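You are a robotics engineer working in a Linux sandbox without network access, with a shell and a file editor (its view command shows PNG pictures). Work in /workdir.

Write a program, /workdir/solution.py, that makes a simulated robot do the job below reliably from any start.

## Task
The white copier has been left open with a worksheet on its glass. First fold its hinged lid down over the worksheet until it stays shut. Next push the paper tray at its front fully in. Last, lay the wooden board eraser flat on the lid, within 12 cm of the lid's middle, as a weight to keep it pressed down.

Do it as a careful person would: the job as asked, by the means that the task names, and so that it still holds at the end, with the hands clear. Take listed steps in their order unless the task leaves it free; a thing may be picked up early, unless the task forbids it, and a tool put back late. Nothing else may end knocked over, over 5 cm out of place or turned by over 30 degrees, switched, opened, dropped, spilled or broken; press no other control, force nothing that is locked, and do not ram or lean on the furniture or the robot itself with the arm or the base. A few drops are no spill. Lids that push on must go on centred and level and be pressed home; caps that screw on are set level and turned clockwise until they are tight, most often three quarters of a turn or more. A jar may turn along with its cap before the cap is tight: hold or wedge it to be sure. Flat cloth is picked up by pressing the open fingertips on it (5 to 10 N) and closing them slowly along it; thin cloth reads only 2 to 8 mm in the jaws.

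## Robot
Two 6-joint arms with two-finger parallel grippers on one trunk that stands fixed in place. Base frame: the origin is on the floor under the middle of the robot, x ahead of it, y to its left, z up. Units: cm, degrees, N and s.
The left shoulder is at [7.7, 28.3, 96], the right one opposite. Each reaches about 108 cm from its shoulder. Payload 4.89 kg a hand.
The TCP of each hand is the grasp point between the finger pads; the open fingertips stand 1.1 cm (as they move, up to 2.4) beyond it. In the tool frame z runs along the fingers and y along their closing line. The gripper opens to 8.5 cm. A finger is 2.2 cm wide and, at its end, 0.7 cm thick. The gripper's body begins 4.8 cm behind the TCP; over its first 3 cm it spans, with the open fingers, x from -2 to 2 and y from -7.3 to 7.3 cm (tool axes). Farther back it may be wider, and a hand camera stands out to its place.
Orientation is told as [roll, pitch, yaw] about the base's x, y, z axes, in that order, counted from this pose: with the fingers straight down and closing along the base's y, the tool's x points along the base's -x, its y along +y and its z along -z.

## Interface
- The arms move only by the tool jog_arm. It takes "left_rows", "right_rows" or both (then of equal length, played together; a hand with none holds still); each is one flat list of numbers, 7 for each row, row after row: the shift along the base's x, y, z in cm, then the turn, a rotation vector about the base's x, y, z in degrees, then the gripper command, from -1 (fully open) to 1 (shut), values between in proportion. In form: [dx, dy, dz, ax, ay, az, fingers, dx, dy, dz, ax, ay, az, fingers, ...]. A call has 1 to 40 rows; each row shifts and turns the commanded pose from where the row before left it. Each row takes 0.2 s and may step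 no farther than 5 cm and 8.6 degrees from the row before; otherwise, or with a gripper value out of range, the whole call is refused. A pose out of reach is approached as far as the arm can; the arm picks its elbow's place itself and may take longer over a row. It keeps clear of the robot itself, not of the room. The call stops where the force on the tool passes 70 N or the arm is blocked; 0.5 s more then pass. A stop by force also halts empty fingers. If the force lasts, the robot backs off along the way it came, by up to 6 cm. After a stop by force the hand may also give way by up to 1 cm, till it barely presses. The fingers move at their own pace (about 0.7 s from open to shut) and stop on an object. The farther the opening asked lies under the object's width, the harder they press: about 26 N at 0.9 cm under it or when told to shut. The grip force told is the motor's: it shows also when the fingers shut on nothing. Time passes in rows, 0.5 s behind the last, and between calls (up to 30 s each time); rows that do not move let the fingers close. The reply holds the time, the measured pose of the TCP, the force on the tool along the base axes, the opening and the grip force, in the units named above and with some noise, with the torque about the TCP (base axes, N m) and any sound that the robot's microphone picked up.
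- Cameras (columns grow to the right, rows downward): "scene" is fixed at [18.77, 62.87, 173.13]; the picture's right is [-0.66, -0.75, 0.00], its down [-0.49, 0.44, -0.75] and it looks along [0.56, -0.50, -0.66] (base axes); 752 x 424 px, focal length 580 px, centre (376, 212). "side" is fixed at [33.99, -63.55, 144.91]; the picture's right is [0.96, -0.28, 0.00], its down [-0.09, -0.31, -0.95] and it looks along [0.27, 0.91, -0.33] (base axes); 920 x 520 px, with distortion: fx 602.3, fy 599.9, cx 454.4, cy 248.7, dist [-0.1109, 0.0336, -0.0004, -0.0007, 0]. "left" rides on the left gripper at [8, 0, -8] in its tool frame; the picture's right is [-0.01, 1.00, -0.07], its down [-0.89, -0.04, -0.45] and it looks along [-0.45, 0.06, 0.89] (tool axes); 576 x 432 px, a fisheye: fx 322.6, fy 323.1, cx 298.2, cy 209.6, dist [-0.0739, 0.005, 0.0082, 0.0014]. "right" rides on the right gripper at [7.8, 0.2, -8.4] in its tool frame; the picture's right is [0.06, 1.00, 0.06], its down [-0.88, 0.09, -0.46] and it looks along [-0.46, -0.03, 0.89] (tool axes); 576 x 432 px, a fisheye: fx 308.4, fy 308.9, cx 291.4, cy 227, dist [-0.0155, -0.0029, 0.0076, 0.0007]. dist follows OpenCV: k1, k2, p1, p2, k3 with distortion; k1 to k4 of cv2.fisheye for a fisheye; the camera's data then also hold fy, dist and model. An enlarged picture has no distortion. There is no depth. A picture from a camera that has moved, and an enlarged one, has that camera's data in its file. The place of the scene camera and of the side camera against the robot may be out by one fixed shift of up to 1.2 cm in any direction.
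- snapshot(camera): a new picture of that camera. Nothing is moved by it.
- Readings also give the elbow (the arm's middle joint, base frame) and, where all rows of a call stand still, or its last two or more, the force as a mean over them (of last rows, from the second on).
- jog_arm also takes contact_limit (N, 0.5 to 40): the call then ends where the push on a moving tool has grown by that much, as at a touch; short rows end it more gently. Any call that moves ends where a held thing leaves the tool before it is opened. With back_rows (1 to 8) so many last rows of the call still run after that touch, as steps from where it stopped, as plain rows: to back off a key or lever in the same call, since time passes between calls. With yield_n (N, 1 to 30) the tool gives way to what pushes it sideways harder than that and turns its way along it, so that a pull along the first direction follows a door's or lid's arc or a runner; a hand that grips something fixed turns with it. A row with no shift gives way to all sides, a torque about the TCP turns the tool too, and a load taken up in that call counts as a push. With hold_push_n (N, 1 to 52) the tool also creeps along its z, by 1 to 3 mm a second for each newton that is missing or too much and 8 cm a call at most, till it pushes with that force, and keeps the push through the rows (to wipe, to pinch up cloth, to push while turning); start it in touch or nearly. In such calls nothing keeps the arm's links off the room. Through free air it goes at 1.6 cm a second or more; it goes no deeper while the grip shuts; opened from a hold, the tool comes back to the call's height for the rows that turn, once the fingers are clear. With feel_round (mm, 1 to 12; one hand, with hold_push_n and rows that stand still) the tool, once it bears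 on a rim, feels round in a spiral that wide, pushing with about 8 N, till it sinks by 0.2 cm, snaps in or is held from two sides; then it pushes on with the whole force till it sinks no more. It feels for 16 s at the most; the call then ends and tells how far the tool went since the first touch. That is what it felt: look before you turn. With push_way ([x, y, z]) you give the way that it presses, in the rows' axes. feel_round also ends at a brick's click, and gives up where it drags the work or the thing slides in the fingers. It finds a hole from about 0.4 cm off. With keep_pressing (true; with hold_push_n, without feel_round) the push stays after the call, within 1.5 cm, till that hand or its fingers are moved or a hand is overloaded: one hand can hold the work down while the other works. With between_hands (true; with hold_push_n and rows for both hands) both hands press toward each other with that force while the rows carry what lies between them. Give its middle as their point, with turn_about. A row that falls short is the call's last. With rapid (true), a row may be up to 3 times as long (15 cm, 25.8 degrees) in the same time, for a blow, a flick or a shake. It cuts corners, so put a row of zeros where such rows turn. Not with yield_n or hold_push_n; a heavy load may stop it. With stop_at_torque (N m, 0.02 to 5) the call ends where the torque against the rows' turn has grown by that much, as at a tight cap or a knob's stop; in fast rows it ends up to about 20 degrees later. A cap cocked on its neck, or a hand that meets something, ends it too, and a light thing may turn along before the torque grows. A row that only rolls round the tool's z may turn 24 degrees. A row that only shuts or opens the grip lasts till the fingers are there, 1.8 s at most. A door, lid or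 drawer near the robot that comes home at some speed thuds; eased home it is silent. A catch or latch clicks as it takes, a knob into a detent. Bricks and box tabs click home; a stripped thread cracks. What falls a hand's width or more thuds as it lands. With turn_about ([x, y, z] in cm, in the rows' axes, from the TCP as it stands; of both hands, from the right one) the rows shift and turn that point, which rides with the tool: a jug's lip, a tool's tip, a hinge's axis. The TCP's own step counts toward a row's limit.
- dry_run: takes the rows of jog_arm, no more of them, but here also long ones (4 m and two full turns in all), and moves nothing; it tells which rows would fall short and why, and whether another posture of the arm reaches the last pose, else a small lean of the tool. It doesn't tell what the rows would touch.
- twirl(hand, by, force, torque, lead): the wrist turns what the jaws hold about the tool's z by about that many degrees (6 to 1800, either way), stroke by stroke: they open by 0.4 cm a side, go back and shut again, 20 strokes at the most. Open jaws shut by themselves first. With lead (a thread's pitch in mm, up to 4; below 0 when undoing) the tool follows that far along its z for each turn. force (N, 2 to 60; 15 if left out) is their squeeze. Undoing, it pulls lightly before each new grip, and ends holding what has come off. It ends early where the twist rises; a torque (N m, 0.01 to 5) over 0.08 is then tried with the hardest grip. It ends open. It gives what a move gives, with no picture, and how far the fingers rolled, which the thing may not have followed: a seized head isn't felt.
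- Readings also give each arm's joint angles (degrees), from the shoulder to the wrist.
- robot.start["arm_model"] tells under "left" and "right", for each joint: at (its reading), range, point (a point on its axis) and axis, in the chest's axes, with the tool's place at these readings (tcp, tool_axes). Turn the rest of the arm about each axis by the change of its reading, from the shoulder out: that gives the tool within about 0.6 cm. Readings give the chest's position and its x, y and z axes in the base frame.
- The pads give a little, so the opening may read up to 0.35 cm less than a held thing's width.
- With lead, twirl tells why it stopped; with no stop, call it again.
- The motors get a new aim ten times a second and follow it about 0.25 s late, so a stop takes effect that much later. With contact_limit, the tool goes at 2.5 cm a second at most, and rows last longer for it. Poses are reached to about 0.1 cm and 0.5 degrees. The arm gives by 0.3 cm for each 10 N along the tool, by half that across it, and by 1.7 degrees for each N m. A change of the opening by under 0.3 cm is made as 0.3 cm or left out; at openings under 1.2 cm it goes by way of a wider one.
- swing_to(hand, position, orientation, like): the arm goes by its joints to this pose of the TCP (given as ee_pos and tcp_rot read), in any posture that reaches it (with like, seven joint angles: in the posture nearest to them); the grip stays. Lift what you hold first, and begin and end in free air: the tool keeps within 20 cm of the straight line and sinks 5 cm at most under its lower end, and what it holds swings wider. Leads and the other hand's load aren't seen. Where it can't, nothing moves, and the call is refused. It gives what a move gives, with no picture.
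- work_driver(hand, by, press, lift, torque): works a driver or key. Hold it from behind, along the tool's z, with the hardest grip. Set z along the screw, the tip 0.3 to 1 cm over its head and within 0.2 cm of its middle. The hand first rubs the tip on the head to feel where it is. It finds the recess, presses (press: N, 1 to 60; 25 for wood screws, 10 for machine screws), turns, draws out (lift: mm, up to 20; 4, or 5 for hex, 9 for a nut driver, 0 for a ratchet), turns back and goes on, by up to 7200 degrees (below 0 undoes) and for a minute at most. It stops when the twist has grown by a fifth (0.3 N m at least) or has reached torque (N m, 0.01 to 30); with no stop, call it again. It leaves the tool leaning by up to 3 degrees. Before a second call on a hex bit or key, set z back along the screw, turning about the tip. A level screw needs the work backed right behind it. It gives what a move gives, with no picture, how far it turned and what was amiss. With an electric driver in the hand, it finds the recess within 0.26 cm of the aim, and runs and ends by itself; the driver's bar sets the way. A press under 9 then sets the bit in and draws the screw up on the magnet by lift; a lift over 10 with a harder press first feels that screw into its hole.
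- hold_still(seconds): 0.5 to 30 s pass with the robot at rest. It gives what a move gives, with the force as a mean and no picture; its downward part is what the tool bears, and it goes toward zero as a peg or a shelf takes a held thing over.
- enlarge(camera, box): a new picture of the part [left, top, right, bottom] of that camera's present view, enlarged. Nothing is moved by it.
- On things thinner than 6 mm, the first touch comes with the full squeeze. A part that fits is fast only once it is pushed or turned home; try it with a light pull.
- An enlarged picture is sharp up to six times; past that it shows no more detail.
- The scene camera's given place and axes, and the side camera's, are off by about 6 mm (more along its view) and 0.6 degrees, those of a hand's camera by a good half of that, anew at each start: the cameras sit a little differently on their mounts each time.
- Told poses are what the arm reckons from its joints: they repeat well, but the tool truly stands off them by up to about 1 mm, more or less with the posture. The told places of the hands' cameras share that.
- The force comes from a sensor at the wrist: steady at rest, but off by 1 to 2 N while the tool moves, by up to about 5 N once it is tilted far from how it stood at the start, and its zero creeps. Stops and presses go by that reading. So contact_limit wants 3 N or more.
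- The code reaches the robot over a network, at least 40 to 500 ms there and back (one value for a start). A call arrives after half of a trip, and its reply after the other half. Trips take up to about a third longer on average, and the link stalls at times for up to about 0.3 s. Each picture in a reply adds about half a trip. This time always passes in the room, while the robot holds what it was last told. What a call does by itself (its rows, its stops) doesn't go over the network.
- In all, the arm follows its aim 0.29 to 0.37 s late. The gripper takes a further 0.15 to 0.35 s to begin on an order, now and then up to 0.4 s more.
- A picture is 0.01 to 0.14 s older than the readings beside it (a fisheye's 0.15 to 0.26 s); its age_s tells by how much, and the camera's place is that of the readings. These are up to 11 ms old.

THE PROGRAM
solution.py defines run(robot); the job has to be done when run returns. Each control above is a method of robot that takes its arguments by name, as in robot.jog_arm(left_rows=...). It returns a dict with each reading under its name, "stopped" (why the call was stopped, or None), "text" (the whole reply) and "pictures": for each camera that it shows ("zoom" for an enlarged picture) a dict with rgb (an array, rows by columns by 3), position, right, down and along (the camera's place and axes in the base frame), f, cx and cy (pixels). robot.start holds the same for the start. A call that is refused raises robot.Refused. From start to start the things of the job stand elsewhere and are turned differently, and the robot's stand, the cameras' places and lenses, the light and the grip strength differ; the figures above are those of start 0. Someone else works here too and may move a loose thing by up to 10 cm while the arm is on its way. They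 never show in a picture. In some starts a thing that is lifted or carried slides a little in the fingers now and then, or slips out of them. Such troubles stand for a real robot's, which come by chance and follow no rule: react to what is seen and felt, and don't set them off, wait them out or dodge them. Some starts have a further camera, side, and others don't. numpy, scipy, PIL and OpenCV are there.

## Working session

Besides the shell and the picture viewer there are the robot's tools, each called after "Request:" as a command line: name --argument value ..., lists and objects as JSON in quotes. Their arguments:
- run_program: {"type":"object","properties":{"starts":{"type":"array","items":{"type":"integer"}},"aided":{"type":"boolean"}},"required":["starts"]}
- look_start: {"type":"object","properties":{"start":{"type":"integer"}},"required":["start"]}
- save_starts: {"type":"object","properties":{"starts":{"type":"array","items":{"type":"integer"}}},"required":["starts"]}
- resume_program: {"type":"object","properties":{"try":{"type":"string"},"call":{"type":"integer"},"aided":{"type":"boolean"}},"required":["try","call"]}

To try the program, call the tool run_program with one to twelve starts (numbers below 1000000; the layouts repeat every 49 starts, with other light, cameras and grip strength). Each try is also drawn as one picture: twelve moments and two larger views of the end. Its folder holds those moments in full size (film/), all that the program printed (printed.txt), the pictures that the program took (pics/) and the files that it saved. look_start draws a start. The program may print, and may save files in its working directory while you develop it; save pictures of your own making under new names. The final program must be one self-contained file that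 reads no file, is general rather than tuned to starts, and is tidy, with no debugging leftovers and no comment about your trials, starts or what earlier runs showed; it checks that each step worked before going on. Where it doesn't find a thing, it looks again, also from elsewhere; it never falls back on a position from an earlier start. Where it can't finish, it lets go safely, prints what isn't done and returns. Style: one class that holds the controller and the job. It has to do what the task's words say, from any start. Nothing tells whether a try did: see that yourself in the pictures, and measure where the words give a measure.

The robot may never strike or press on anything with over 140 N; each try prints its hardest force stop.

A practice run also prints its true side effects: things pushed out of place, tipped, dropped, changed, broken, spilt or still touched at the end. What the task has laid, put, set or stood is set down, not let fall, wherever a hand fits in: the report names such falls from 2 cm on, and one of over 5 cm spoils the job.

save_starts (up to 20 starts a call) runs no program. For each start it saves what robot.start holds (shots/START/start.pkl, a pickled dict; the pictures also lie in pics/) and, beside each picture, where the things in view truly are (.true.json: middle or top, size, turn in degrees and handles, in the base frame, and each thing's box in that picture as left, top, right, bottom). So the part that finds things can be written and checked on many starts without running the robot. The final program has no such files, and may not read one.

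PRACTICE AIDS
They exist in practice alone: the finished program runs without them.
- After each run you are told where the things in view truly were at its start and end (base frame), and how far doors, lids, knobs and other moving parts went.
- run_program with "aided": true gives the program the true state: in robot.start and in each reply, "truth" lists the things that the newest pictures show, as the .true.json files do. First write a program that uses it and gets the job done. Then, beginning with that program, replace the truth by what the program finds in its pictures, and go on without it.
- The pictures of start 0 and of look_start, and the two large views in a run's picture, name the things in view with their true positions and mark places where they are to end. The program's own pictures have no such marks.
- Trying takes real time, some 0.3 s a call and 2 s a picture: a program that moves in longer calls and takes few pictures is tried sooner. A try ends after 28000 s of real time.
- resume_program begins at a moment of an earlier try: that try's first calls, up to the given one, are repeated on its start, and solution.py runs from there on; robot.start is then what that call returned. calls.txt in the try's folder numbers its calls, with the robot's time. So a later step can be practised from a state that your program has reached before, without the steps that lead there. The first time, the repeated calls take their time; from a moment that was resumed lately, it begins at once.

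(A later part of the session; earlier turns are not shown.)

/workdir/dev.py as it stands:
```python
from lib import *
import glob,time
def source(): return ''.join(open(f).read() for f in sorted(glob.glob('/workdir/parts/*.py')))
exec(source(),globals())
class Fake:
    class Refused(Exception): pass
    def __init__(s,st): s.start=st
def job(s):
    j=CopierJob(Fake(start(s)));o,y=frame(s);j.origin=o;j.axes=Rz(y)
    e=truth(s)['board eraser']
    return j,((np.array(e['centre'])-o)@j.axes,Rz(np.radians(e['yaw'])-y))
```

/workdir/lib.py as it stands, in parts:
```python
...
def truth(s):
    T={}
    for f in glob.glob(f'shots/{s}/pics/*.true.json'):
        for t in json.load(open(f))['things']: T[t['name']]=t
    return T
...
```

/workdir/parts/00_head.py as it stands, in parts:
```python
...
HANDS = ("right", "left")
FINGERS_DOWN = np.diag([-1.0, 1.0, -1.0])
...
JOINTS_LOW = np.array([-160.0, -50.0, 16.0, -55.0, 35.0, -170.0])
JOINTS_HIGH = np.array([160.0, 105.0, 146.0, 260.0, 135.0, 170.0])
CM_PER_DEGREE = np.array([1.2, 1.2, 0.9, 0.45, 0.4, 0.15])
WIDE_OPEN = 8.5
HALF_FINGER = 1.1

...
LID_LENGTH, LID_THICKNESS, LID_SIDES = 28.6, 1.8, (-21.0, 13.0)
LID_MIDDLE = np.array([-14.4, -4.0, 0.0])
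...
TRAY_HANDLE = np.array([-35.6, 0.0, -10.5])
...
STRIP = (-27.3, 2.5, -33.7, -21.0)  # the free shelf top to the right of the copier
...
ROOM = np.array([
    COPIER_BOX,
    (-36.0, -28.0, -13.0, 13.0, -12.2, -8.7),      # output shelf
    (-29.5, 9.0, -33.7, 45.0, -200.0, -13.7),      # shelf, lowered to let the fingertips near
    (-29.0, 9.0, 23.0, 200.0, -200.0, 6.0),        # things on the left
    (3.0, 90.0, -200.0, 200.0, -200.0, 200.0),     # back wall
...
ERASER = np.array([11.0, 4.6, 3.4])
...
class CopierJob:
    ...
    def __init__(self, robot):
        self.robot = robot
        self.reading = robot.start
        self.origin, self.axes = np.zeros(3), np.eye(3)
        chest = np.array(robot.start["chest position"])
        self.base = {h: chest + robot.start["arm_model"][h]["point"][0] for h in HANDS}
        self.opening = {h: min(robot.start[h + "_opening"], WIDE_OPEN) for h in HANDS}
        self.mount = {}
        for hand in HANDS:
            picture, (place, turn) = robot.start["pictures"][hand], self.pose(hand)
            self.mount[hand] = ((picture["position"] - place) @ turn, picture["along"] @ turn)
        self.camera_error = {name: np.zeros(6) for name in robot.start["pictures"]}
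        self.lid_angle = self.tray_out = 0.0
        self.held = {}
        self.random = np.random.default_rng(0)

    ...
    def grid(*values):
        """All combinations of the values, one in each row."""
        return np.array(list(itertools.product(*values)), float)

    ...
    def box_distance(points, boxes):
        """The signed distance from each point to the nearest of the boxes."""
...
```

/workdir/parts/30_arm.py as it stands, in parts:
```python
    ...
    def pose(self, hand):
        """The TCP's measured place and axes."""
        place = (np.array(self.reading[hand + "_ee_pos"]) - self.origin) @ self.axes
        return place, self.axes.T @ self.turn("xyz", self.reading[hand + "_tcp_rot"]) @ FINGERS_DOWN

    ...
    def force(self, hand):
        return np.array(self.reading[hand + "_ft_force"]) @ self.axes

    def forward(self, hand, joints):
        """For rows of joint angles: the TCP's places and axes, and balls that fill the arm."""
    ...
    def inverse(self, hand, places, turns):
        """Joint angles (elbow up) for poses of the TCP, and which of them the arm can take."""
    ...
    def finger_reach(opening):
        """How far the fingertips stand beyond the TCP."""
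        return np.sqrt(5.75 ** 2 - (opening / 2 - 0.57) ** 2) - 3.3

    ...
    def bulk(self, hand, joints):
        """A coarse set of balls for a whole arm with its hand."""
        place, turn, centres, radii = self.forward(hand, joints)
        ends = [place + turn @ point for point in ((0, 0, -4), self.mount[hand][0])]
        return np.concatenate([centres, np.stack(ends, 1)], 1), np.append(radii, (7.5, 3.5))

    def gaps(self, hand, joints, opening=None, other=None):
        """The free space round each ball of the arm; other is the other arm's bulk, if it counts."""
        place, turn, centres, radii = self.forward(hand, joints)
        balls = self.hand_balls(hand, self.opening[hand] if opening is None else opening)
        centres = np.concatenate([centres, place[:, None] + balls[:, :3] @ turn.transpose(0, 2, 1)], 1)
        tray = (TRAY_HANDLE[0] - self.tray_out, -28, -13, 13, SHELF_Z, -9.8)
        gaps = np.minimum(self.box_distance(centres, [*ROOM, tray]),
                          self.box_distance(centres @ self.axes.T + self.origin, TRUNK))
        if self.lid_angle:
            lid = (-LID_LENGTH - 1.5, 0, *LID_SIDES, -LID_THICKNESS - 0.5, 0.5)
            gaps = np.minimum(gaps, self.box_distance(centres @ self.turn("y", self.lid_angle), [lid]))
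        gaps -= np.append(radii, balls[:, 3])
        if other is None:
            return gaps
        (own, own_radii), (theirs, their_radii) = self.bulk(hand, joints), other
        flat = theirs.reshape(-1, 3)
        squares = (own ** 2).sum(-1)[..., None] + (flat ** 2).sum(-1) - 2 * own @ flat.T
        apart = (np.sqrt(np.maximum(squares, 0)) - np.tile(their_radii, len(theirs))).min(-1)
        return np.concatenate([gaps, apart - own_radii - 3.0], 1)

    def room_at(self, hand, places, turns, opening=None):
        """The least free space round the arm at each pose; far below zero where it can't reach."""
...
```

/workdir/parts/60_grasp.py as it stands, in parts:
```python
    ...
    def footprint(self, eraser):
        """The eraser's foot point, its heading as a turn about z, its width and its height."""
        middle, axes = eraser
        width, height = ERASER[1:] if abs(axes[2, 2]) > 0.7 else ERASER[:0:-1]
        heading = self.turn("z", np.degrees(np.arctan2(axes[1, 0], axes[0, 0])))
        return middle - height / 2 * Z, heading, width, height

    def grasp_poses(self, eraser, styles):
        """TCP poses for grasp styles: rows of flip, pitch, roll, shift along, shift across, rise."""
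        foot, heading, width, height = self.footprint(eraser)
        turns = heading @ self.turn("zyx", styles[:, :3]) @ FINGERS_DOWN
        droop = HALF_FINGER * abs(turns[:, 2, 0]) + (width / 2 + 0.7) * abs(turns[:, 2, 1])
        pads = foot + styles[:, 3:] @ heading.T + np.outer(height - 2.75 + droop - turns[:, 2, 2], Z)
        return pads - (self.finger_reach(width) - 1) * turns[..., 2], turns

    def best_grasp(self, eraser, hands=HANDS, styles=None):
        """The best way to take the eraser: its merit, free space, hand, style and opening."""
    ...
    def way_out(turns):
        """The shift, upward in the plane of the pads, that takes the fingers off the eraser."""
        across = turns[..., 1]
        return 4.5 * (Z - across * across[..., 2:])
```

```bash
cd /workdir && sed -i 's/        self.mount = {}/        self.asked = dict(self.opening)\n        self.mount = {}/; s/(-36.0, -28.0, -13.0, 13.0, -12.2, -8.7),      # output shelf/(-36.0, -28.0, -13.0, 13.0, -9.3, -8.6),       # output shelf/' parts/00_head.py && cat > parts/40_motion.py <<'E'
    # ---------------------------------------------------------------- planning and moving

    @staticmethod
    def other(hand):
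        return "left" if hand == "right" else "right"

    @staticmethod
    def resample(path, spacing):
        """The path through joint space in even steps; the spacing may differ from leg to leg."""
        legs = np.linalg.norm(np.diff(path, axis=0) * CM_PER_DEGREE, axis=1)
        along = np.append(0, np.cumsum(legs / spacing + 1e-9))
        marks = np.linspace(0, along[-1], int(np.ceil(along[-1])) + 2)
        return np.stack([np.interp(marks, along, angles) for angles in np.transpose(path)], 1)

    def relax(self, hand, path, other, berth):
        """Bend a path, with its ends fixed, till it keeps the berth from all things where it can."""
        first = path * CM_PER_DEGREE
        tangent = first[2:] - first[:-2]
        tangent /= np.linalg.norm(tangent, axis=1, keepdims=True) + 1e-9
        probes = np.vstack([np.zeros(6), 0.02 * np.eye(6)])

        def across(vectors):
            return vectors - tangent * (vectors * tangent).sum(1, keepdims=True)

        def crowding(joints):
            gaps = self.gaps(hand, joints, other=other)
            least = gaps.min(1)
            least -= 0.15 * np.log(np.exp((least[:, None] - gaps) / 0.15).sum(1))
            beyond = np.maximum(JOINTS_LOW - joints, 0) + np.maximum(joints - JOINTS_HIGH, 0)
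            return (4 * np.maximum(2 - least, 0) ** 2 + 0.08 * np.maximum(berth - least, 0) ** 2
                    + (beyond ** 2).sum(1))

        def cost(values):
            shift = across(values.reshape(-1, 6))
            tried = (first[1:-1] + shift)[:, None] + probes
            crowd = crowding(tried.reshape(-1, 6) / CM_PER_DEGREE).reshape(-1, 7)
            steps = np.diff(np.pad(shift, ((1, 1), (0, 0))), axis=0)
            slope = (crowd[:, 1:] - crowd[:, :1]) / 0.02 - np.diff(steps, axis=0) + 0.01 * shift
            return crowd[:, 0].sum() + 0.5 * (steps ** 2).sum() + 0.005 * (shift ** 2).sum(), across(slope).ravel()

        found = minimize(cost, np.zeros(tangent.size), jac=True, method="L-BFGS-B", options={"maxfun": 50})
        return (first + np.pad(across(found.x.reshape(-1, 6)), ((1, 1), (0, 0)))) / CM_PER_DEGREE

    def gate(self, hand, joints):
        """For a hand down beside the copier, the postures that lead it up and out over the lid."""
        place, turn = (value[0] for value in self.forward(hand, joints)[:2])
        if place[1] > LID_SIDES[0] or place[0] < -36 or place[2] > 12:
            return []
        way, possible = self.inverse(hand, [(*place[:2], max(place[2], 4)), (place[0] - 3, -18, 10)], turn)
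        return list(way[possible])

    def plan(self, hand, goal, vias=None, berth=8.0):
        """A clear path of joint angles from where the arm is to the goal."""
        start = self.joints(hand)
        other = self.bulk(self.other(hand), self.joints(self.other(hand)))
        enough = min(self.gaps(hand, [start, goal], other=other).min(), 1.8) - 0.3
        out, back = (self.gate(hand, start), self.gate(hand, goal)[::-1]) if vias is None else (list(vias), [])
        tried = []
        for attempt in range(8 if vias is None else 1):
            detour = ([start, *out][-1] + [*back, goal][0]) / 2 + self.random.normal(0, 12, 6) + (0, -25, 10, -15, 0, 0)
            middle = [np.clip(detour, JOINTS_LOW, JOINTS_HIGH)] if attempt else []
            path = self.relax(hand, self.resample([start, *out, *middle, *back, goal], 3.0), other, berth)
            tried.append((self.gaps(hand, self.resample(path, 0.7), other=other).min(), path))
            if tried[-1][0] >= enough:
                break
        room, path = max(tried, key=lambda option: option[0])
        if room < min(enough, 0.25):
            raise RuntimeError(f"the {hand} arm has no clear way")
        return path

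    def rows(self, hand, places, turns):
        """The rows that take the hand from where it is through the poses."""
        place, turn = self.pose(hand)
        turns = np.concatenate([[turn], np.broadcast_to(turns, (len(places), 3, 3))])
        shifts = np.diff(np.vstack([place, places]), axis=0)
        spins = Rotation.from_matrix(turns[1:] @ turns[:-1].transpose(0, 2, 1)).as_rotvec(degrees=True)
        grip = np.full(len(places), 1 - 2 * self.asked[hand] / WIDE_OPEN)
        return {hand + "_rows": np.column_stack([shifts @ self.axes.T, spins @ self.axes.T, grip]).ravel().tolist()}

    def jog(self, hand, places, turns, check=False, **options):
        """Go through the poses, a row for each. Returns why the arm was stopped, or None."""
        turns = np.broadcast_to(turns, (len(places), 3, 3))
        for part in np.array_split(np.arange(len(places)), -(-len(places) // 40)):
            rows = self.rows(hand, places[part], turns[part])
            if check and "fall short" in self.robot.dry_run(**rows)["text"]:
                return "the pose is out of reach"
            self.reading = self.robot.jog_arm(**rows, **options)
            self.opening[hand] = float(np.clip(self.reading[hand + "_opening"], 0, WIDE_OPEN))
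            if self.reading["stopped"]:
                return self.reading["stopped"]
        return None

    def follow(self, hand, path, **options):
        """Follow a path of joint angles, the slower the less room there is."""
        fine = self.resample(path, 0.5)
        places, turns = self.forward(hand, fine)[:2]
        legs = np.linalg.norm(np.diff(fine, axis=0) * CM_PER_DEGREE, axis=1) + 1e-6
        spins = np.degrees(Rotation.from_matrix(turns[1:] @ turns[:-1].transpose(0, 2, 1)).magnitude())
        travel = np.max([np.linalg.norm(np.diff(places, axis=0), axis=1), spins / 2.1, legs / 1.6], 0)
        pace = np.clip(0.45 * self.gaps(hand, fine).min(1)[1:], 0.5, 3.2)
        return self.jog(hand, *self.forward(hand, self.resample(fine, pace * legs / travel)[1:])[:2],
                        check=True, **options)

    def go_joints(self, hand, goal):
        stopped = self.follow(hand, self.plan(hand, goal))
        if stopped or np.linalg.norm(self.pose(hand)[0] - self.forward(hand, goal)[0][0]) > 1.5:
            raise RuntimeError(f"the {hand} arm did not arrive ({stopped})")

    def go(self, hand, place, turn):
        """Take the hand to a pose through free air."""
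        self.go_joints(hand, self.inverse(hand, place, turn)[0][0])

    def between(self, start, end, count):
        """So many poses on the straight way from one pose to another, without the first."""
        share = np.arange(1, count + 1)[:, None] / count
        spin = Rotation.from_matrix(end[1] @ start[1].T).as_rotvec()
        return start[0] + share * (end[0] - start[0]), Rotation.from_rotvec(share * spin).as_matrix() @ start[1]

    def line(self, hand, place, turn=None, step=0.8, **options):
        """Move straight to a pose, by step cm a row. Returns why the arm was stopped, or None."""
        start = self.pose(hand)
        turn = start[1] if turn is None else turn
        spin = np.degrees(Rotation.from_matrix(turn @ start[1].T).magnitude())
        count = int(max(np.linalg.norm(place - start[0]), spin / 2.5) / step) + 1
        return self.jog(hand, *self.between(start, (place, turn), count), **options)

    def shift(self, hand, by, **options):
        return self.line(hand, self.pose(hand)[0] + by, **options)

    def set_jaws(self, hand, opening, rows=1):
        """Ask for an opening, reached evenly over so many rows, and wait for the fingers."""
        if abs(opening - self.asked[hand]) < 0.05:
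            return
        ramp = np.append(np.linspace(self.opening[hand], opening, rows + 1)[1:], [opening] * 3)
        self.asked[hand] = opening
        flat = np.column_stack([np.zeros((len(ramp), 6)), 1 - 2 * ramp / WIDE_OPEN]).ravel().tolist()
        self.reading = self.robot.jog_arm(**{hand + "_rows": flat})
        self.opening[hand] = float(np.clip(self.reading[hand + "_opening"], 0, WIDE_OPEN))

    def make_way(self, hand, postures):
        """Park the other arm where it is well clear of these postures of the working one."""
        idle = self.other(hand)
        needed, now = self.bulk(hand, postures), self.joints(idle)
        room_only = self.gaps(idle, now).shape[1]
        if self.gaps(idle, now, other=needed)[:, room_only:].min() > 7:
            return
        spots = np.array([(pan, lift, bend, lift + bend, 90, np.clip(now[5], -60, 60)) for pan, lift, bend
                          in self.grid(np.arange(-90, 51, 10), (-28, -15), (70, 90, 110))])
        both = self.bulk(hand, np.vstack([postures, self.joints(hand)]))
        merit = np.minimum(self.gaps(idle, spots, other=both).min(1), 14)
        merit -= 0.02 * np.linalg.norm((spots - now) * CM_PER_DEGREE, axis=1)
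        self.go_joints(idle, spots[merit.argmax()])

    def fingertip(self, turns, toward, opening=0.0):
        """From the TCP to the part of the fingertips that leads in a direction."""
        lead = np.clip(12 * (toward @ turns), -1, 1) * (HALF_FINGER, 0 if opening else 0.7, 0)
        return np.einsum("...ij,...j->...i", turns, lead + self.finger_reach(opening) * Z)

    def best_stroke(self, strokes, toward, least):
        """Of strokes (fingertip places, tool axes, drawback) the roomiest: hand, TCP places, axes."""
        options = []
        for hand, (tips, turn, drawback) in itertools.product(HANDS, strokes):
            places = tips - self.fingertip(turn, toward)
            joints, possible = self.inverse(hand, places, turn)
            if possible.all():
                gaps = self.gaps(hand, joints, 0.0)
                arm_room = gaps[:, :len(self.forward(hand, joints[0])[3])].min()
                slack = np.minimum(joints - JOINTS_LOW, JOINTS_HIGH - joints).min()
                merit = 2 * min(gaps.min(), 2 * least) + 0.4 * min(arm_room, 8) + 0.08 * min(slack, 15) - drawback
                if gaps.min() > least:
                    options.append((merit + 0.3 * (hand == "right"), hand, places, turn))
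        if not options:
            raise RuntimeError("neither arm reaches there")
        return max(options, key=lambda option: option[0])[1:]

    def begin_stroke(self, hand, places, turn):
        self.make_way(hand, self.inverse(hand, places, turn)[0])
        self.set_jaws(hand, 0.0)
        self.go(hand, places[0], turn)

    def press_home(self, hand, way, home):
        """Press along a way till it gives no more; returns how far short of home the tip stands."""
        for limit in (12, 22, 32, 40):
            place, turn = self.pose(hand)
            short = home - (place + self.fingertip(turn, way)) @ way
            self.shift(hand, (short + 0.6 + limit / 25) * way, step=0.15, contact_limit=limit)
            place, turn = self.pose(hand)
            before, short = short, home - (place + self.fingertip(turn, way)) @ way
            if short < -0.8 or (short < 0.6 and before - short < 0.15):
                break
        return short

E
cat > parts/50_copier_steps.py <<'E'
    # ---------------------------------------------------------------- the lid and the tray

    def lid_stroke(self, start_angle):
        """The hand and the poses that lead the lid's free edge down along its arc."""
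        angles = np.radians(np.linspace(start_angle, 3, int(start_angle / 2) + 2))
        arc = (LID_LENGTH - 2.3) * np.stack([-np.cos(angles), 0 * angles, np.sin(angles)], 1)
        strokes = [(arc + (LID_MIDDLE[1] + aside) * Y, self.turn("yz", (slope - 90, yaw)) @ FINGERS_DOWN,
                    abs(slope - 55) / 30 + abs(yaw) / 25 + abs(aside) / 15)
                   for slope, yaw, aside in self.grid(range(25, 76, 10), range(-45, 46, 15), (-8, 0, 8))]
        angle, self.lid_angle = self.lid_angle, 0.0
        try:
            return self.best_stroke(strokes, -Z, 0.6)
        finally:
            self.lid_angle = angle

    def shut_lid(self):
        """Fold the lid down with the closed fingertips and press it home."""
        hand, places, turn = self.lid_stroke(min(self.lid_angle + 11, 86))
        self.begin_stroke(hand, places, turn)
        stopped = self.jog(hand, places[1:], turn)
        short = np.inf if stopped else self.press_home(hand, -Z, -LID_MIDDLE[2])
        self.shift(hand, 3 * Z if stopped else 7 * Z - X)
        if abs(short) > 0.8:
            raise RuntimeError("the lid did not come to rest at its shut height")
        self.lid_angle = 0.0
        self.felt_height = self.origin[2] + short
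        self.fit_copier()

    def tray_stroke(self):
        """The hand and the poses that push the tray in by its handle."""
        way = TRAY_HANDLE + np.outer(np.linspace(-self.tray_out - 4.5, 0, 6), X)
        strokes = [(way, self.turn("zyz", (spin, slope - 90, yaw)) @ FINGERS_DOWN,
                    abs(slope - 25) / 30 + abs(yaw) / 40 + abs(np.sin(np.radians(spin))) / 2)
                   for spin, slope, yaw in self.grid(range(-135, 181, 45), (15, 25, 35, 45), range(-60, 61, 12))]
        out, self.tray_out = self.tray_out, -3.0
        try:
            return self.best_stroke(strokes, X, 0.5)
        finally:
            self.tray_out = out

    def push_tray(self):
        """Push the tray in by its handle till it stands against its stop."""
        hand, places, turn = self.tray_stroke()
        self.begin_stroke(hand, places, turn)
        self.line(hand, places[-1] - X, turn, step=0.45, contact_limit=35)
        short = self.press_home(hand, X, TRAY_HANDLE[0])
        self.shift(hand, -5 * X)
        if abs(short) > 0.7:
            raise RuntimeError("the tray did not stop at its shut place")
        self.tray_out = 0.0

E
cat >> parts/60_grasp.py <<'E'
    def drag_poses(self, eraser, styles):
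        """TCP poses with both fingertips on the eraser's back, for rows of flip, lean and shift."""
        foot, heading, _, height = self.footprint(eraser)
        turns = heading @ self.turn("zx", styles[:, :2]) @ FINGERS_DOWN
        spots = foot + height * Z + np.outer(styles[:, 2], heading[:, 1])
        return spots - self.fingertip(turns, -Z, DRAG_OPENING), turns

    def best_drag(self, eraser, merit_now):
        """Where to slide the eraser for a roomier grasp: hand, style and its poses on the way."""
        middle, axes = eraser
        width = self.footprint(eraser)[2]
        grasps = self.grid((0, 180), np.arange(-48, 49, 12), np.arange(-15, 16, 3), [0], [0], [0])
        styles = self.grid((-90, 90), np.arange(-50, 51, 5), [0])
        outline = self.grid((-1, 1), (-1, 1), (-1, 1)) * ERASER / 2
        options = []
        for x, y, spin in self.grid({round(np.clip(middle[0], -21, -11), 1), -14.0, -17.5, -21.0},
                                    (-28.0, -29.0, -29.8, -30.6), np.arange(-60, 61, 12)):
            goal = np.array([x, y, middle[2]]), self.turn("z", spin) @ axes
            way = [eraser, *zip(*self.between(eraser, goal, 4))]
            inmost = [(place + outline @ turn.T)[:, 1].max() for place, turn in way]
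            if max(inmost) > max(inmost[0], STRIP[3] - 1.0):
                continue
            merit = self.best_grasp(goal, styles=grasps)[0]
            if merit < merit_now + 0.2:
                continue
            merit -= abs(spin) / 250 + np.linalg.norm(goal[0] - middle) / 60 + 0.06 * (-28 - y)
            styles[:, 2] = -np.clip((goal[0] - middle) @ self.footprint(eraser)[1][:, 1], -1, 1) * width / 8
            places, turns = map(np.concatenate, zip(*(self.drag_poses(pose, styles) for pose in way)))
            for hand in HANDS:
                room = np.min([self.room_at(hand, places + up * Z, turns, DRAG_OPENING) for up in (0, 2.5)], 0)
                room = room.reshape(len(way), -1).min(0)
                ease = np.minimum(room, 1.6) - abs(styles[:, 1]) / 150
                best = ease.argmax()
                if room[best] > 0.4:
                    options.append((merit + 0.6 * ease[best], hand, styles[best].copy(), goal))
        return max(options, key=lambda option: option[0])[1:] if options else None

E
sed -i 's/^HALF_FINGER = 1.1/HALF_FINGER = 1.1\nDRAG_OPENING = 5.0/' parts/00_head.py
cat > g6.py <<'E'
from dev import *
for s in range(36):
    j,e=job(s);t=time.time();T=truth(s)
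    j.lid_angle=T['copier lid']['now'];j.tray_out=T['copier paper tray']['now']
    def d(r): z=r[2][:,2];return '%s sl%.0f yaw%.0f x%s y%.0f'%(r[0][0],np.degrees(np.arcsin(-z[2])),np.degrees(np.arctan2(z[1],z[0])),r[2][2,0].round(1),r[1][0,1])
    a=d(j.lid_stroke(j.lid_angle+11));j.lid_angle=0
    b=d(j.tray_stroke());j.tray_out=0
    g=j.best_grasp(e);c=''
    if g[0]<0.65:
        r=j.best_drag(e,g[0])
        if r:
            g2=j.best_grasp(r[2]);c='%s %s -> %s %.0f spin %.0f: %.2f %s'%(r[0][0],r[1],r[2][0][:2],(np.degrees(np.arctan2(r[2][1][1,0],r[2][1][0,0]))+90)%180-90,np.degrees(np.arcsin((r[2][1]@e[1].T)[1,0])),g2[1],g2[3][:3])
        else: c='NONE'
    print(s,a,'|',b,'| %.2f'%g[1],c,'%.1fs'%(time.time()-t))
E
python3 g6.py
```

```text
0 l sl55 yaw0 x-0.6 y-4 | r sl25 yaw24 x-0.9 y-0 | 2.40  0.6sTraceback (most recent call last):
  File "/workdir/g6.py", line 7, in <module>
    b=d(j.tray_stroke());j.tray_out=0
        ~~~~~~~~~~~~~^^
  File "<string>", line 452, in tray_stroke
  File "<string>", line 396, in best_stroke
RuntimeError: neither arm reaches there
```

```bash
cd /workdir && cat > g7.py <<'E'
from dev import *
for s in (1,14,22):
    j,e=job(s);T=truth(s);out=T['copier paper tray']['now'];j.tray_out=-3
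    way = TRAY_HANDLE + np.outer(np.linspace(-out - 3, 0, 6), X);res=[]
    for h in HANDS:
        for spin,slope,yaw in j.grid(range(-150, 181, 30), (15, 25, 35, 45,55,65), range(-84, 85, 12)):
            R=j.turn("zyz", (spin, slope - 90, yaw)) @ FINGERS_DOWN
            q,ok=j.inverse(h,way-j.fingertip(R,X),R)
            if ok.all():
                g=j.gaps(h,q,0.);res.append((round(g.min(),2),h,int(spin),int(slope),int(yaw),round(g[:,:25].min(),1),[int(a) for a in np.unravel_index(g.argmin(),g.shape)]))
    res.sort(reverse=True);print(s,len(res))
    for r in res[:6]:print('  ',*r)
    for r in [r for r in res if abs(r[4])<50][:3]:print('  *',*r)
E
python3 g7.py
```

```text
1 718
   0.73 left 30 15 -60 2.1 [5, 50]
   0.73 left -150 15 -60 2.1 [5, 51]
   0.62 left 30 35 -48 1.3 [5, 30]
   0.62 left -150 35 -48 1.3 [5, 31]
   0.61 left 30 35 -36 0.8 [5, 25]
   0.61 left -150 35 -36 0.8 [5, 28]
  * 0.62 left 30 35 -48 1.3 [5, 30]
  * 0.62 left -150 35 -48 1.3 [5, 31]
  * 0.61 left 30 35 -36 0.8 [5, 25]
14 546
   0.29 left 60 45 -60 1.3 [5, 29]
   0.29 left 30 45 -60 1.3 [5, 30]
   0.29 left -120 45 -60 1.3 [5, 32]
   0.29 left -150 45 -60 1.3 [5, 31]
   0.19 left 0 45 -48 0.2 [0, 3]
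   0.18 left 60 45 -48 0.2 [5, 29]
  * 0.19 left 0 45 -48 0.2 [0, 3]
  * 0.18 left 60 45 -48 0.2 [5, 29]
  * 0.18 left -120 45 -48 0.2 [5, 32]
22 784
   0.62 left 30 35 -48 1.4 [5, 30]
   0.62 left -150 35 -48 1.4 [5, 31]
   0.61 left -150 35 -36 1.5 [5, 28]
   0.56 left 0 35 -36 1.1 [5, 30]
   0.51 left 30 45 -36 1.7 [5, 30]
   0.51 left -150 45 -36 1.7 [5, 31]
  * 0.62 left 30 35 -48 1.4 [5, 30]
  * 0.62 left -150 35 -48 1.4 [5, 31]
  * 0.61 left -150 35 -36 1.5 [5, 28]
```

```bash
cd /workdir && python3 - <<'E'
import re
def sub(f,a,b):
    s=open(f).read();assert s.count(a)==1,(f,a,s.count(a));open(f,'w').write(s.replace(a,b))
f='parts/40_motion.py'
s=open(f).read()
i=s.index('    def best_stroke');k=s.index('    def press_home')
s=s[:i]+'''    def best_stroke(self, strokes, toward, least):
        """Of strokes (fingertip places, tool axes, drawback) the roomiest: hand, TCP places, axes."""
        options = []
        for hand, (tips, turns, drawback) in itertools.product(HANDS, strokes):
            turns = np.broadcast_to(turns, (len(tips), 3, 3))
            places = tips - self.fingertip(turns, toward)
            joints, possible = self.inverse(hand, places, turns)
            if possible.all():
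                gaps = self.gaps(hand, joints, 0.0)
                arm_room = gaps[:, :len(self.forward(hand, joints[0])[3])].min()
                slack = np.minimum(joints - JOINTS_LOW, JOINTS_HIGH - joints).min()
                merit = 3 * min(gaps.min(), 1.1) + 0.3 * min(arm_room, 7) + 0.06 * min(slack, 12) - drawback
                if gaps.min() > least:
                    options.append((merit + 0.3 * (hand == "right"), hand, places, turns))
        if not options:
            raise RuntimeError("neither arm reaches there")
        return max(options, key=lambda option: option[0])[1:]

    def begin_stroke(self, hand, places, turns):
        self.make_way(hand, self.inverse(hand, places, turns)[0])
        self.set_jaws(hand, 0.0)
        self.go(hand, places[0], turns[0])

'''+s[k:]
open(f,'w').write(s)
f='parts/50_copier_steps.py'
sub(f,'''        hand, places, turn = self.lid_stroke(min(self.lid_angle + 11, 86))
        self.begin_stroke(hand, places, turn)
        stopped = self.jog(hand, places[1:], turn)''','''        hand, places, turns = self.lid_stroke(min(self.lid_angle + 11, 86))
        self.begin_stroke(hand, places, turns)
        stopped = self.jog(hand, places[1:], turns[1:])''')
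s=open(f).read()
i=s.index('        way = TRAY_HANDLE');k=s.index('        out, self.tray_out')
s=s[:i]+'''        left = np.linspace(1, 0, 6)
        strokes = []
        for spin, slope, steeper, yaw in self.grid(range(-150, 181, 30), (15, 25, 35), (0, 15, 30), range(-60, 61, 15)):
            tips = TRAY_HANDLE - np.outer(left, (self.tray_out + 4, 0, steeper / 60))
            turns = self.turn("zyz", [(spin, slope + steeper * share - 90, yaw) for share in left]) @ FINGERS_DOWN
            strokes.append((tips, turns, steeper / 50 + abs(yaw) / 50 + abs(np.sin(np.radians(spin))) / 2))
'''+s[k:]
s=s.replace("X, 0.5)","X, 0.3)").replace('''        hand, places, turn = self.tray_stroke()
        self.begin_stroke(hand, places, turn)
        self.line(hand, places[-1] - X, turn, step=0.45, contact_limit=35)''','''        hand, places, turns = self.tray_stroke()
        self.begin_stroke(hand, places, turns)
        self.line(hand, places[-1] - 0.8 * X, turns[-1], step=0.45, contact_limit=35)''')
open(f,'w').write(s)
sub('parts/30_arm.py','''        gaps = np.minimum(self.box_distance(centres, [*ROOM, tray]),''','''        gaps = np.minimum(self.box_distance(centres, [*ROOM, tray, *([] if other is None else self.loose)]),''')
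sub('parts/00_head.py','''        self.held = {}
''','''        self.held, self.loose = {}, []
''')
E
cat > parts/70_eraser_steps.py <<'E'
    # ---------------------------------------------------------------- moving the eraser

    @staticmethod
    def apart(one, two):
        """How far the eraser's ends lie apart between two of its poses."""
        return (np.linalg.norm(one[0] - two[0])
                + ERASER[0] / 2 * np.linalg.norm(np.cross(one[1][:, 0], two[1][:, 0])))

    def note_eraser(self, eraser):
        """Remember where the eraser lies, so that the arms go round it."""
        self.eraser, self.loose = eraser, []
        if eraser is not None:
            half = abs(eraser[1]) @ ERASER / 2
            self.loose = [np.column_stack([eraser[0] - half, eraser[0] + half]).ravel()]

    def hover(self, hand, place, turn, opening):
        """Go over the eraser and look at it again; tells whether it still lies as it was seen."""
        expected = self.eraser
        joints = self.inverse(hand, place, turn)[0]
        self.make_way(hand, np.vstack([joints, *self.gate(hand, joints[0])]))
        if self.gaps(hand, self.joints(hand), opening).min() < 1.0:
            self.leave_strip(hand)
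        self.set_jaws(hand, opening)
        self.go_joints(hand, joints[0])
        self.see_eraser([hand])
        return self.eraser is not None and self.apart(self.eraser, expected) < 0.7

    def leave_strip(self, hand):
        way = self.gate(hand, self.joints(hand))
        if way:
            self.go_joints(hand, way[-1])

    def drag(self, hand, style, goal):
        """Slide the eraser along the shelf with two fingertips on its back."""
        (place,), (turn,) = self.drag_poses(self.eraser, style[None])
        if not self.hover(hand, place + 2.5 * Z, turn, DRAG_OPENING):
            return
        (place,), (turn,) = self.drag_poses(self.eraser, style[None])
        (end,), (end_turn,) = self.drag_poses(goal, style[None])
        self.line(hand, place + 0.7 * Z, turn, step=0.5, contact_limit=8)
        touched = self.line(hand, place - 0.9 * Z, turn, step=0.1, contact_limit=5)
        off = self.pose(hand)[0][2] - place[2]
        if touched and abs(off) < 0.6:
            self.shift(hand, -0.25 * Z)
            self.line(hand, end + off * Z, end_turn, step=0.4, contact_limit=25)
        self.shift(hand, 0.5 * Z, step=0.2)
        self.shift(hand, 2.3 * Z)
        self.see_eraser([hand])

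    def holds(self, hand, width):
        return width - 0.6 < self.opening[hand] < width + 0.9

    def pick(self, hand, style, opening):
        """Take the eraser by its long sides and raise it a little; tells whether it is held."""
        (place,), (turn,) = self.grasp_poses(self.eraser, style[None])
        if not self.hover(hand, place + self.way_out(turn), turn, opening):
            return False
        (place,), (turn,) = self.grasp_poses(self.eraser, style[None])
        (middle, axes), width = self.eraser, self.footprint(self.eraser)[2]
        above = place + self.way_out(turn)
        self.line(hand, above, turn)
        self.line(hand, place, turn, step=0.4, contact_limit=7)
        if np.linalg.norm(self.pose(hand)[0] - place) < 0.7:
            self.set_jaws(hand, width - 1.0, rows=6)
            self.set_jaws(hand, 0.0)
            if self.holds(hand, width):
                self.line(hand, above, turn, step=0.5)
            if self.holds(hand, width):
                in_hand = turn.T @ axes
                side = in_hand[:, abs(in_hand[1]).argmax()]
                squared = Rotation.align_vectors([np.sign(side[1]) * Y], [side])[0].as_matrix()
                self.held[hand] = ((middle - place) @ turn * (1, 0, 1), squared @ in_hand)
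                self.note_eraser(None)
                return True
            self.set_jaws(hand, opening)
        self.line(hand, above, turn)
        self.see_eraser([hand])
        return False

    def lay_pose(self, hand):
        """The TCP's pose that has the held eraser level on the lid, near the lid's middle."""
        middle, axes = self.held[hand]
        turn = self.pose(hand)[1]
        across = axes[:, abs(axes[1]).argmax()]
        up = turn @ np.cross(axes[:, 0], across)
        level = Rotation.align_vectors([Z], [up * np.sign(up[2])])[0].as_matrix() @ turn
        height = self.footprint((middle, level @ axes))[3]
        choices = self.grid((0, -2, -4, -6), (-6, -3, 0, 3, 6), range(-90, 91, 10))
        turns = self.turn("z", choices[:, 2:]) @ level
        places = LID_MIDDLE + choices * (1, 1, 0) + height / 2 * Z - turns @ middle
        room = np.minimum(self.room_at(hand, places + 3.5 * Z, turns) - 3.5, self.room_at(hand, places, turns))
        bend = self.inverse(hand, places + 3.5 * Z, turns)[0][:, 2]
        merit = (3 * np.minimum(room, 0) - np.hypot(*choices[:, :2].T) / 8 - abs(choices[:, 2]) / 90
                 + np.minimum(bend, 30) / 30 - np.linalg.norm(places - self.pose(hand)[0], axis=1) / 20)
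        if room[merit.argmax()] < -1.5:
            raise RuntimeError("the lid's middle is out of reach")
        return places[merit.argmax()], turns[merit.argmax()]

    def carry(self, hand):
        """Take the held eraser, low over the lid, to above where it is to lie."""
        (place, turn), (end, end_turn) = self.pose(hand), self.lay_pose(hand)
        end = end + 3.5 * Z
        corner = np.array([*place[:2], max(end[2], place[2])]), turn
        places, turns = map(np.concatenate, zip(self.between((place, turn), corner, 2),
                                                self.between(corner, (end, end_turn), 5)))
        joints, possible = self.inverse(hand, places, turns)
        return self.follow(hand, self.plan(hand, joints[-1], joints[:-1][possible[:-1]], berth=3.0), contact_limit=12)

    def lay(self, hand):
        """Carry the eraser over the lid, set it down till it bears there, and let go."""
        width = self.opening[hand]
        for _ in range(3):
            if not self.carry(hand) or not self.holds(hand, width):
                break
        if self.holds(hand, width):
            self.see_held(hand)
            place, turn = self.lay_pose(hand)
            self.line(hand, place + 2.5 * Z, turn, contact_limit=8)
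            self.line(hand, place - 1.2 * Z, turn, step=0.15, contact_limit=7)
        self.set_jaws(hand, min(width + 2.4, WIDE_OPEN), rows=6)
        del self.held[hand]
        self.shift(hand, self.way_out(self.pose(hand)[1]))
        self.see_eraser([hand])

    def eraser_is_laid(self):
        middle, axes = self.eraser
        return (abs(axes[2, 2]) > 0.95 and abs(middle[2] - ERASER[2] / 2) < 0.7
                and np.linalg.norm((middle - LID_MIDDLE)[:2]) < 10.0)

    def lay_eraser(self):
        drags = 0
        for _ in range(10):
            if self.eraser is None:
                self.find_eraser()
            if self.eraser_is_laid():
                return
            merit, room, *grasp = self.best_grasp(self.eraser)
            drag = self.best_drag(self.eraser, merit) if merit < 0.65 and drags < 3 else None
            if drag:
                drags += 1
                self.drag(*drag)
            elif room < 0.1:
                raise RuntimeError("no hand fits in beside the eraser")
            elif self.pick(*grasp):
                self.lay(grasp[0])

E
cat > aided_tail.py <<'E'

import pickle,time,traceback
np.set_printoptions(precision=2,suppress=True,linewidth=200)
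class Spy:
    def __init__(s,r): s.r=r;s.start=r.start;s.Refused=r.Refused;s.job=None
    def __getattr__(s,n):
        def f(**k):
            out=getattr(s.r,n)(**k);j=s.job
            if n=='jog_arm':
                h=[a for a in k if a.endswith('rows')][0][:-5];old=j.reading;j.reading=out
                extra=[l[:70] for l in out['text'].split('\n') if not l.startswith(('left','right','chest','t:'))]
                print('  %.1f'%out['t'],h[0],len(k[h+'_rows'])//7,j.pose(h)[0],'F',j.force(h).round(1),'op',out[h+'_opening'],'gap %.2f'%j.gaps(h,j.joints(h)).min(),*extra);j.reading=old
            if n=='dry_run' and 'short' in out['text']: print('  DRY',out['text'][:300])
            return out
        return f
class Dev(CopierJob):
    def things(s,r):
        t=r['truth'];return {x['name']:x for x in (t['things'] if isinstance(t,dict) else t)}
    def fit_copier(s): print('felt',s.felt_height-s.origin[2])
    def see_eraser(s,cams):
        r=s.robot.snapshot(camera=cams[0]);e=s.things(r).get('board eraser');s.log.append(('see',cams[0],r['pictures'][cams[0]],e,dict(s.reading,pictures=0)))
        if e is None: print('not seen');s.note_eraser(None);return
        E=((np.array(e['centre'])-s.origin)@s.axes,s.axes.T@s.turn('z',e['yaw']))
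        print('eraser',E[0],'%.0f'%((e['yaw']-s.yaw+90)%180-90),e['tilt']);s.note_eraser(E)
    def see_held(s,h):
        r=s.robot.snapshot(camera=h);e=s.things(r).get('board eraser');s.log.append(('held',h,r['pictures'][h],e,dict(s.reading,pictures=0)))
        p,R=s.pose(h);print('held',s.held[h][0],((np.array(e['centre'])-s.origin)@s.axes-p)@R,e['tilt'])
    def find_eraser(s):
        for c in ('right','scene','side'):
            s.see_eraser([c])
            if s.eraser is not None: return
    def drag(s,*a): print('DRAG',a[0],a[1],a[2][0],'%.0f'%((np.degrees(np.arctan2(a[2][1][1,0],a[2][1][0,0]))+90)%180-90));super().drag(*a)
    def pick(s,*a): print('PICK',*a);return super().pick(*a)
    def plan(s,h,*a,**k):
        t=time.process_time();p=super().plan(h,*a,**k);print('  plan',len(p),'%.1fs'%(time.process_time()-t),'room %.2f'%s.gaps(h,s.resample(p,.7)).min());return p
def run(robot):
    spy=Spy(robot);j=Dev(spy);spy.job=j;T=j.things(robot.start);j.log=[];j.eraser=None
    j.origin=np.array(T['copier lid']['pivot']);d=j.origin-T['copier paper tray']['handles'][0]
    j.yaw=np.degrees(np.arctan2(d[1],d[0]));j.axes=j.turn('z',j.yaw)
    j.lid_angle=T['copier lid']['now'];j.tray_out=T['copier paper tray']['now']
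    try:
        j.shut_lid();print('TRAY');j.push_tray();j.lay_eraser()
    except Exception: print(traceback.format_exc()[-600:])
    pickle.dump((j.origin,j.axes,j.log),open('log.pkl','wb'))
E
cat parts/*.py aided_tail.py > solution.py; python3 g6.py
```

```text
Traceback (most recent call last):
  File "/workdir/g6.py", line 6, in <module>
    a=d(j.lid_stroke(j.lid_angle+11));j.lid_angle=0
  File "/workdir/g6.py", line 5, in d
    def d(r): z=r[2][:,2];return '%s sl%.0f yaw%.0f x%s y%.0f'%(r[0][0],np.degrees(np.arcsin(-z[2])),np.degrees(np.arctan2(z[1],z[0])),r[2][2,0].round(1),r[1][0,1])
                                 ~~~~~~~~~~~~~~~~~~~~~~~~~~~~~^~~~~~~~~~~~~~~~~~~~~~~~~~~~~~~~~~~~~~~~~~~~~~~~~~~~~~~~~~~~~~~~~~~~~~~~~~~~~~~~~~~~~~~~~~~~~~~~~~~~~~
TypeError: only length-1 arrays can be converted to Python scalars
```

```bash
cd /workdir && python3 - <<'E'
s=open('g6.py').read()
i=s.index('    def d(r)');k=s.index('    a=d(')
s=s[:i]+"    def d(r): z=r[2][-1][:,2];return '%s sl%.0f-%.0f yaw%.0f x%s'%(r[0][0],np.degrees(np.arcsin(-r[2][0][2,2])),np.degrees(np.arcsin(-z[2])),np.degrees(np.arctan2(z[1],z[0])),r[2][-1][2,0].round(1))\n"+s[k:]
open('g6.py','w').write(s)
E
python3 g6.py
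```

```text
0 l sl55-55 yaw0 x-0.6 | r sl45-15 yaw0 x-1.0 | 2.40  1.3s
1 r sl55-55 yaw0 x-0.6 | l sl45-15 yaw-45 x-1.0 | 1.90  0.8s
2 r sl55-55 yaw0 x-0.6 | l sl45-15 yaw-45 x-1.0 | 1.77  0.8s
3 l sl55-55 yaw0 x-0.6 | r sl55-25 yaw0 x-0.9 | 2.09  1.2s
4 r sl55-55 yaw0 x-0.6 | l sl45-15 yaw-30 x-1.0 | 1.23  1.0s
5 r sl55-55 yaw0 x-0.6 | r sl55-25 yaw0 x-0.9 | 0.00 r [ 90.   -15.     0.57] -> [-14.  -30.6] -38 spin -36: 1.29 [180. -24.   0.] 2.8s
6 l sl55-55 yaw0 x-0.6 | r sl15-15 yaw30 x-1.0 | 1.00 l [-90.     5.     0.57] -> [-11.5 -29.8] -16 spin 0: 2.34 [ 0. -8.  6.] 3.0s
7 r sl55-55 yaw0 x-0.6 | l sl45-15 yaw-30 x-1.0 | 2.32  0.9s
8 r sl45-45 yaw0 x-0.7 | r sl25-25 yaw0 x-0.9 | 0.82 NONE 2.2s
9 l sl55-55 yaw0 x-0.6 | r sl45-15 yaw0 x-1.0 | -0.94 NONE 3.0s
10 r sl55-55 yaw0 x-0.6 | r sl40-25 yaw0 x-0.9 | 0.16 r [-90.    15.    -0.57] -> [-21.  -30.6] -27 spin -24: 1.27 [ 0. 32.  3.] 2.7s
11 r sl55-55 yaw0 x-0.6 | l sl55-25 yaw-45 x-0.9 | 1.24  0.9s
12 l sl55-55 yaw0 x-0.6 | r sl45-15 yaw0 x-1.0 | -0.06 NONE 3.0s
13 r sl55-55 yaw0 x-0.6 | r sl55-25 yaw0 x-0.9 | 1.26  1.3s
14 r sl65-65 yaw0 x-0.4 | l sl45-15 yaw-60 x0.8 | 1.38  0.8s
15 l sl55-55 yaw0 x-0.6 | r sl55-25 yaw0 x-0.9 | 1.64  1.2s
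16 r sl55-55 yaw0 x-0.6 | r sl45-15 yaw0 x-1.0 | 1.26  1.3s
17 r sl55-55 yaw0 x-0.6 | r sl40-25 yaw0 x-0.9 | 1.35  1.3s
18 l sl55-55 yaw0 x-0.6 | r sl25-25 yaw0 x-0.9 | 1.66  1.2s
19 r sl55-55 yaw0 x-0.6 | l sl45-15 yaw-45 x-1.0 | 1.95  0.8s
20 r sl55-55 yaw0 x-0.6 | r sl40-25 yaw0 x-0.9 | -0.44 r [-90.    10.    -0.57] -> [-21. -28.] -26 spin -12: 0.10 [ 0. 16.  6.] 3.0s
21 r sl55-55 yaw0 x-0.6 | r sl55-25 yaw0 x-0.9 | -1.85 NONE 2.9s
22 r sl55-55 yaw0 x-0.6 | l sl65-35 yaw-15 x-0.8 | 0.16 r [90.   -5.    0.57] -> [-21. -29.] 40 spin 48: 1.26 [0. 8. 0.] 3.1s
23 r sl55-55 yaw0 x-0.6 | r sl55-25 yaw0 x-0.9 | 0.60 r [ 90.   -20.    -0.57] -> [-15.8 -29.8] 41 spin 36: 1.43 [ 0. 24.  0.] 2.5s
24 r sl55-55 yaw0 x-0.6 | r sl40-25 yaw0 x-0.9 | -0.27 NONE 2.3s
25 r sl55-55 yaw0 x-0.6 | l sl45-15 yaw-30 x-1.0 | 1.41  0.9s
26 r sl55-55 yaw0 x-0.6 | l sl45-15 yaw-45 x-1.0 | 1.11  0.8s
27 l sl55-55 yaw0 x-0.6 | r sl40-25 yaw0 x-0.9 | 1.45  1.3s
28 l sl55-55 yaw0 x-0.6 | r sl55-25 yaw0 x-0.9 | 1.25  1.3s
29 r sl55-55 yaw0 x-0.6 | r sl45-15 yaw0 x-1.0 | 1.43  1.4s
30 r sl55-55 yaw0 x-0.6 | r sl55-25 yaw0 x-0.9 | -1.03 NONE 3.2s
31 r sl55-55 yaw0 x-0.6 | l sl45-15 yaw-45 x-1.0 | 1.67  0.9s
32 r sl35-35 yaw0 x-0.8 | r sl25-25 yaw0 x-0.9 | -0.46 NONE 2.5s
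33 r sl55-55 yaw0 x-0.6 | r sl45-15 yaw0 x-1.0 | 1.55  1.2s
34 r sl55-55 yaw0 x-0.6 | l sl55-25 yaw-30 x-0.9 | 0.89 r [90.    0.   -0.08] -> [-21. -28.] 46 spin 36: 1.45 [0. 0. 0.] 2.9s
35 l sl55-55 yaw0 x-0.6 | r sl15-15 yaw0 x-1.0 | 1.38  1.2s
```

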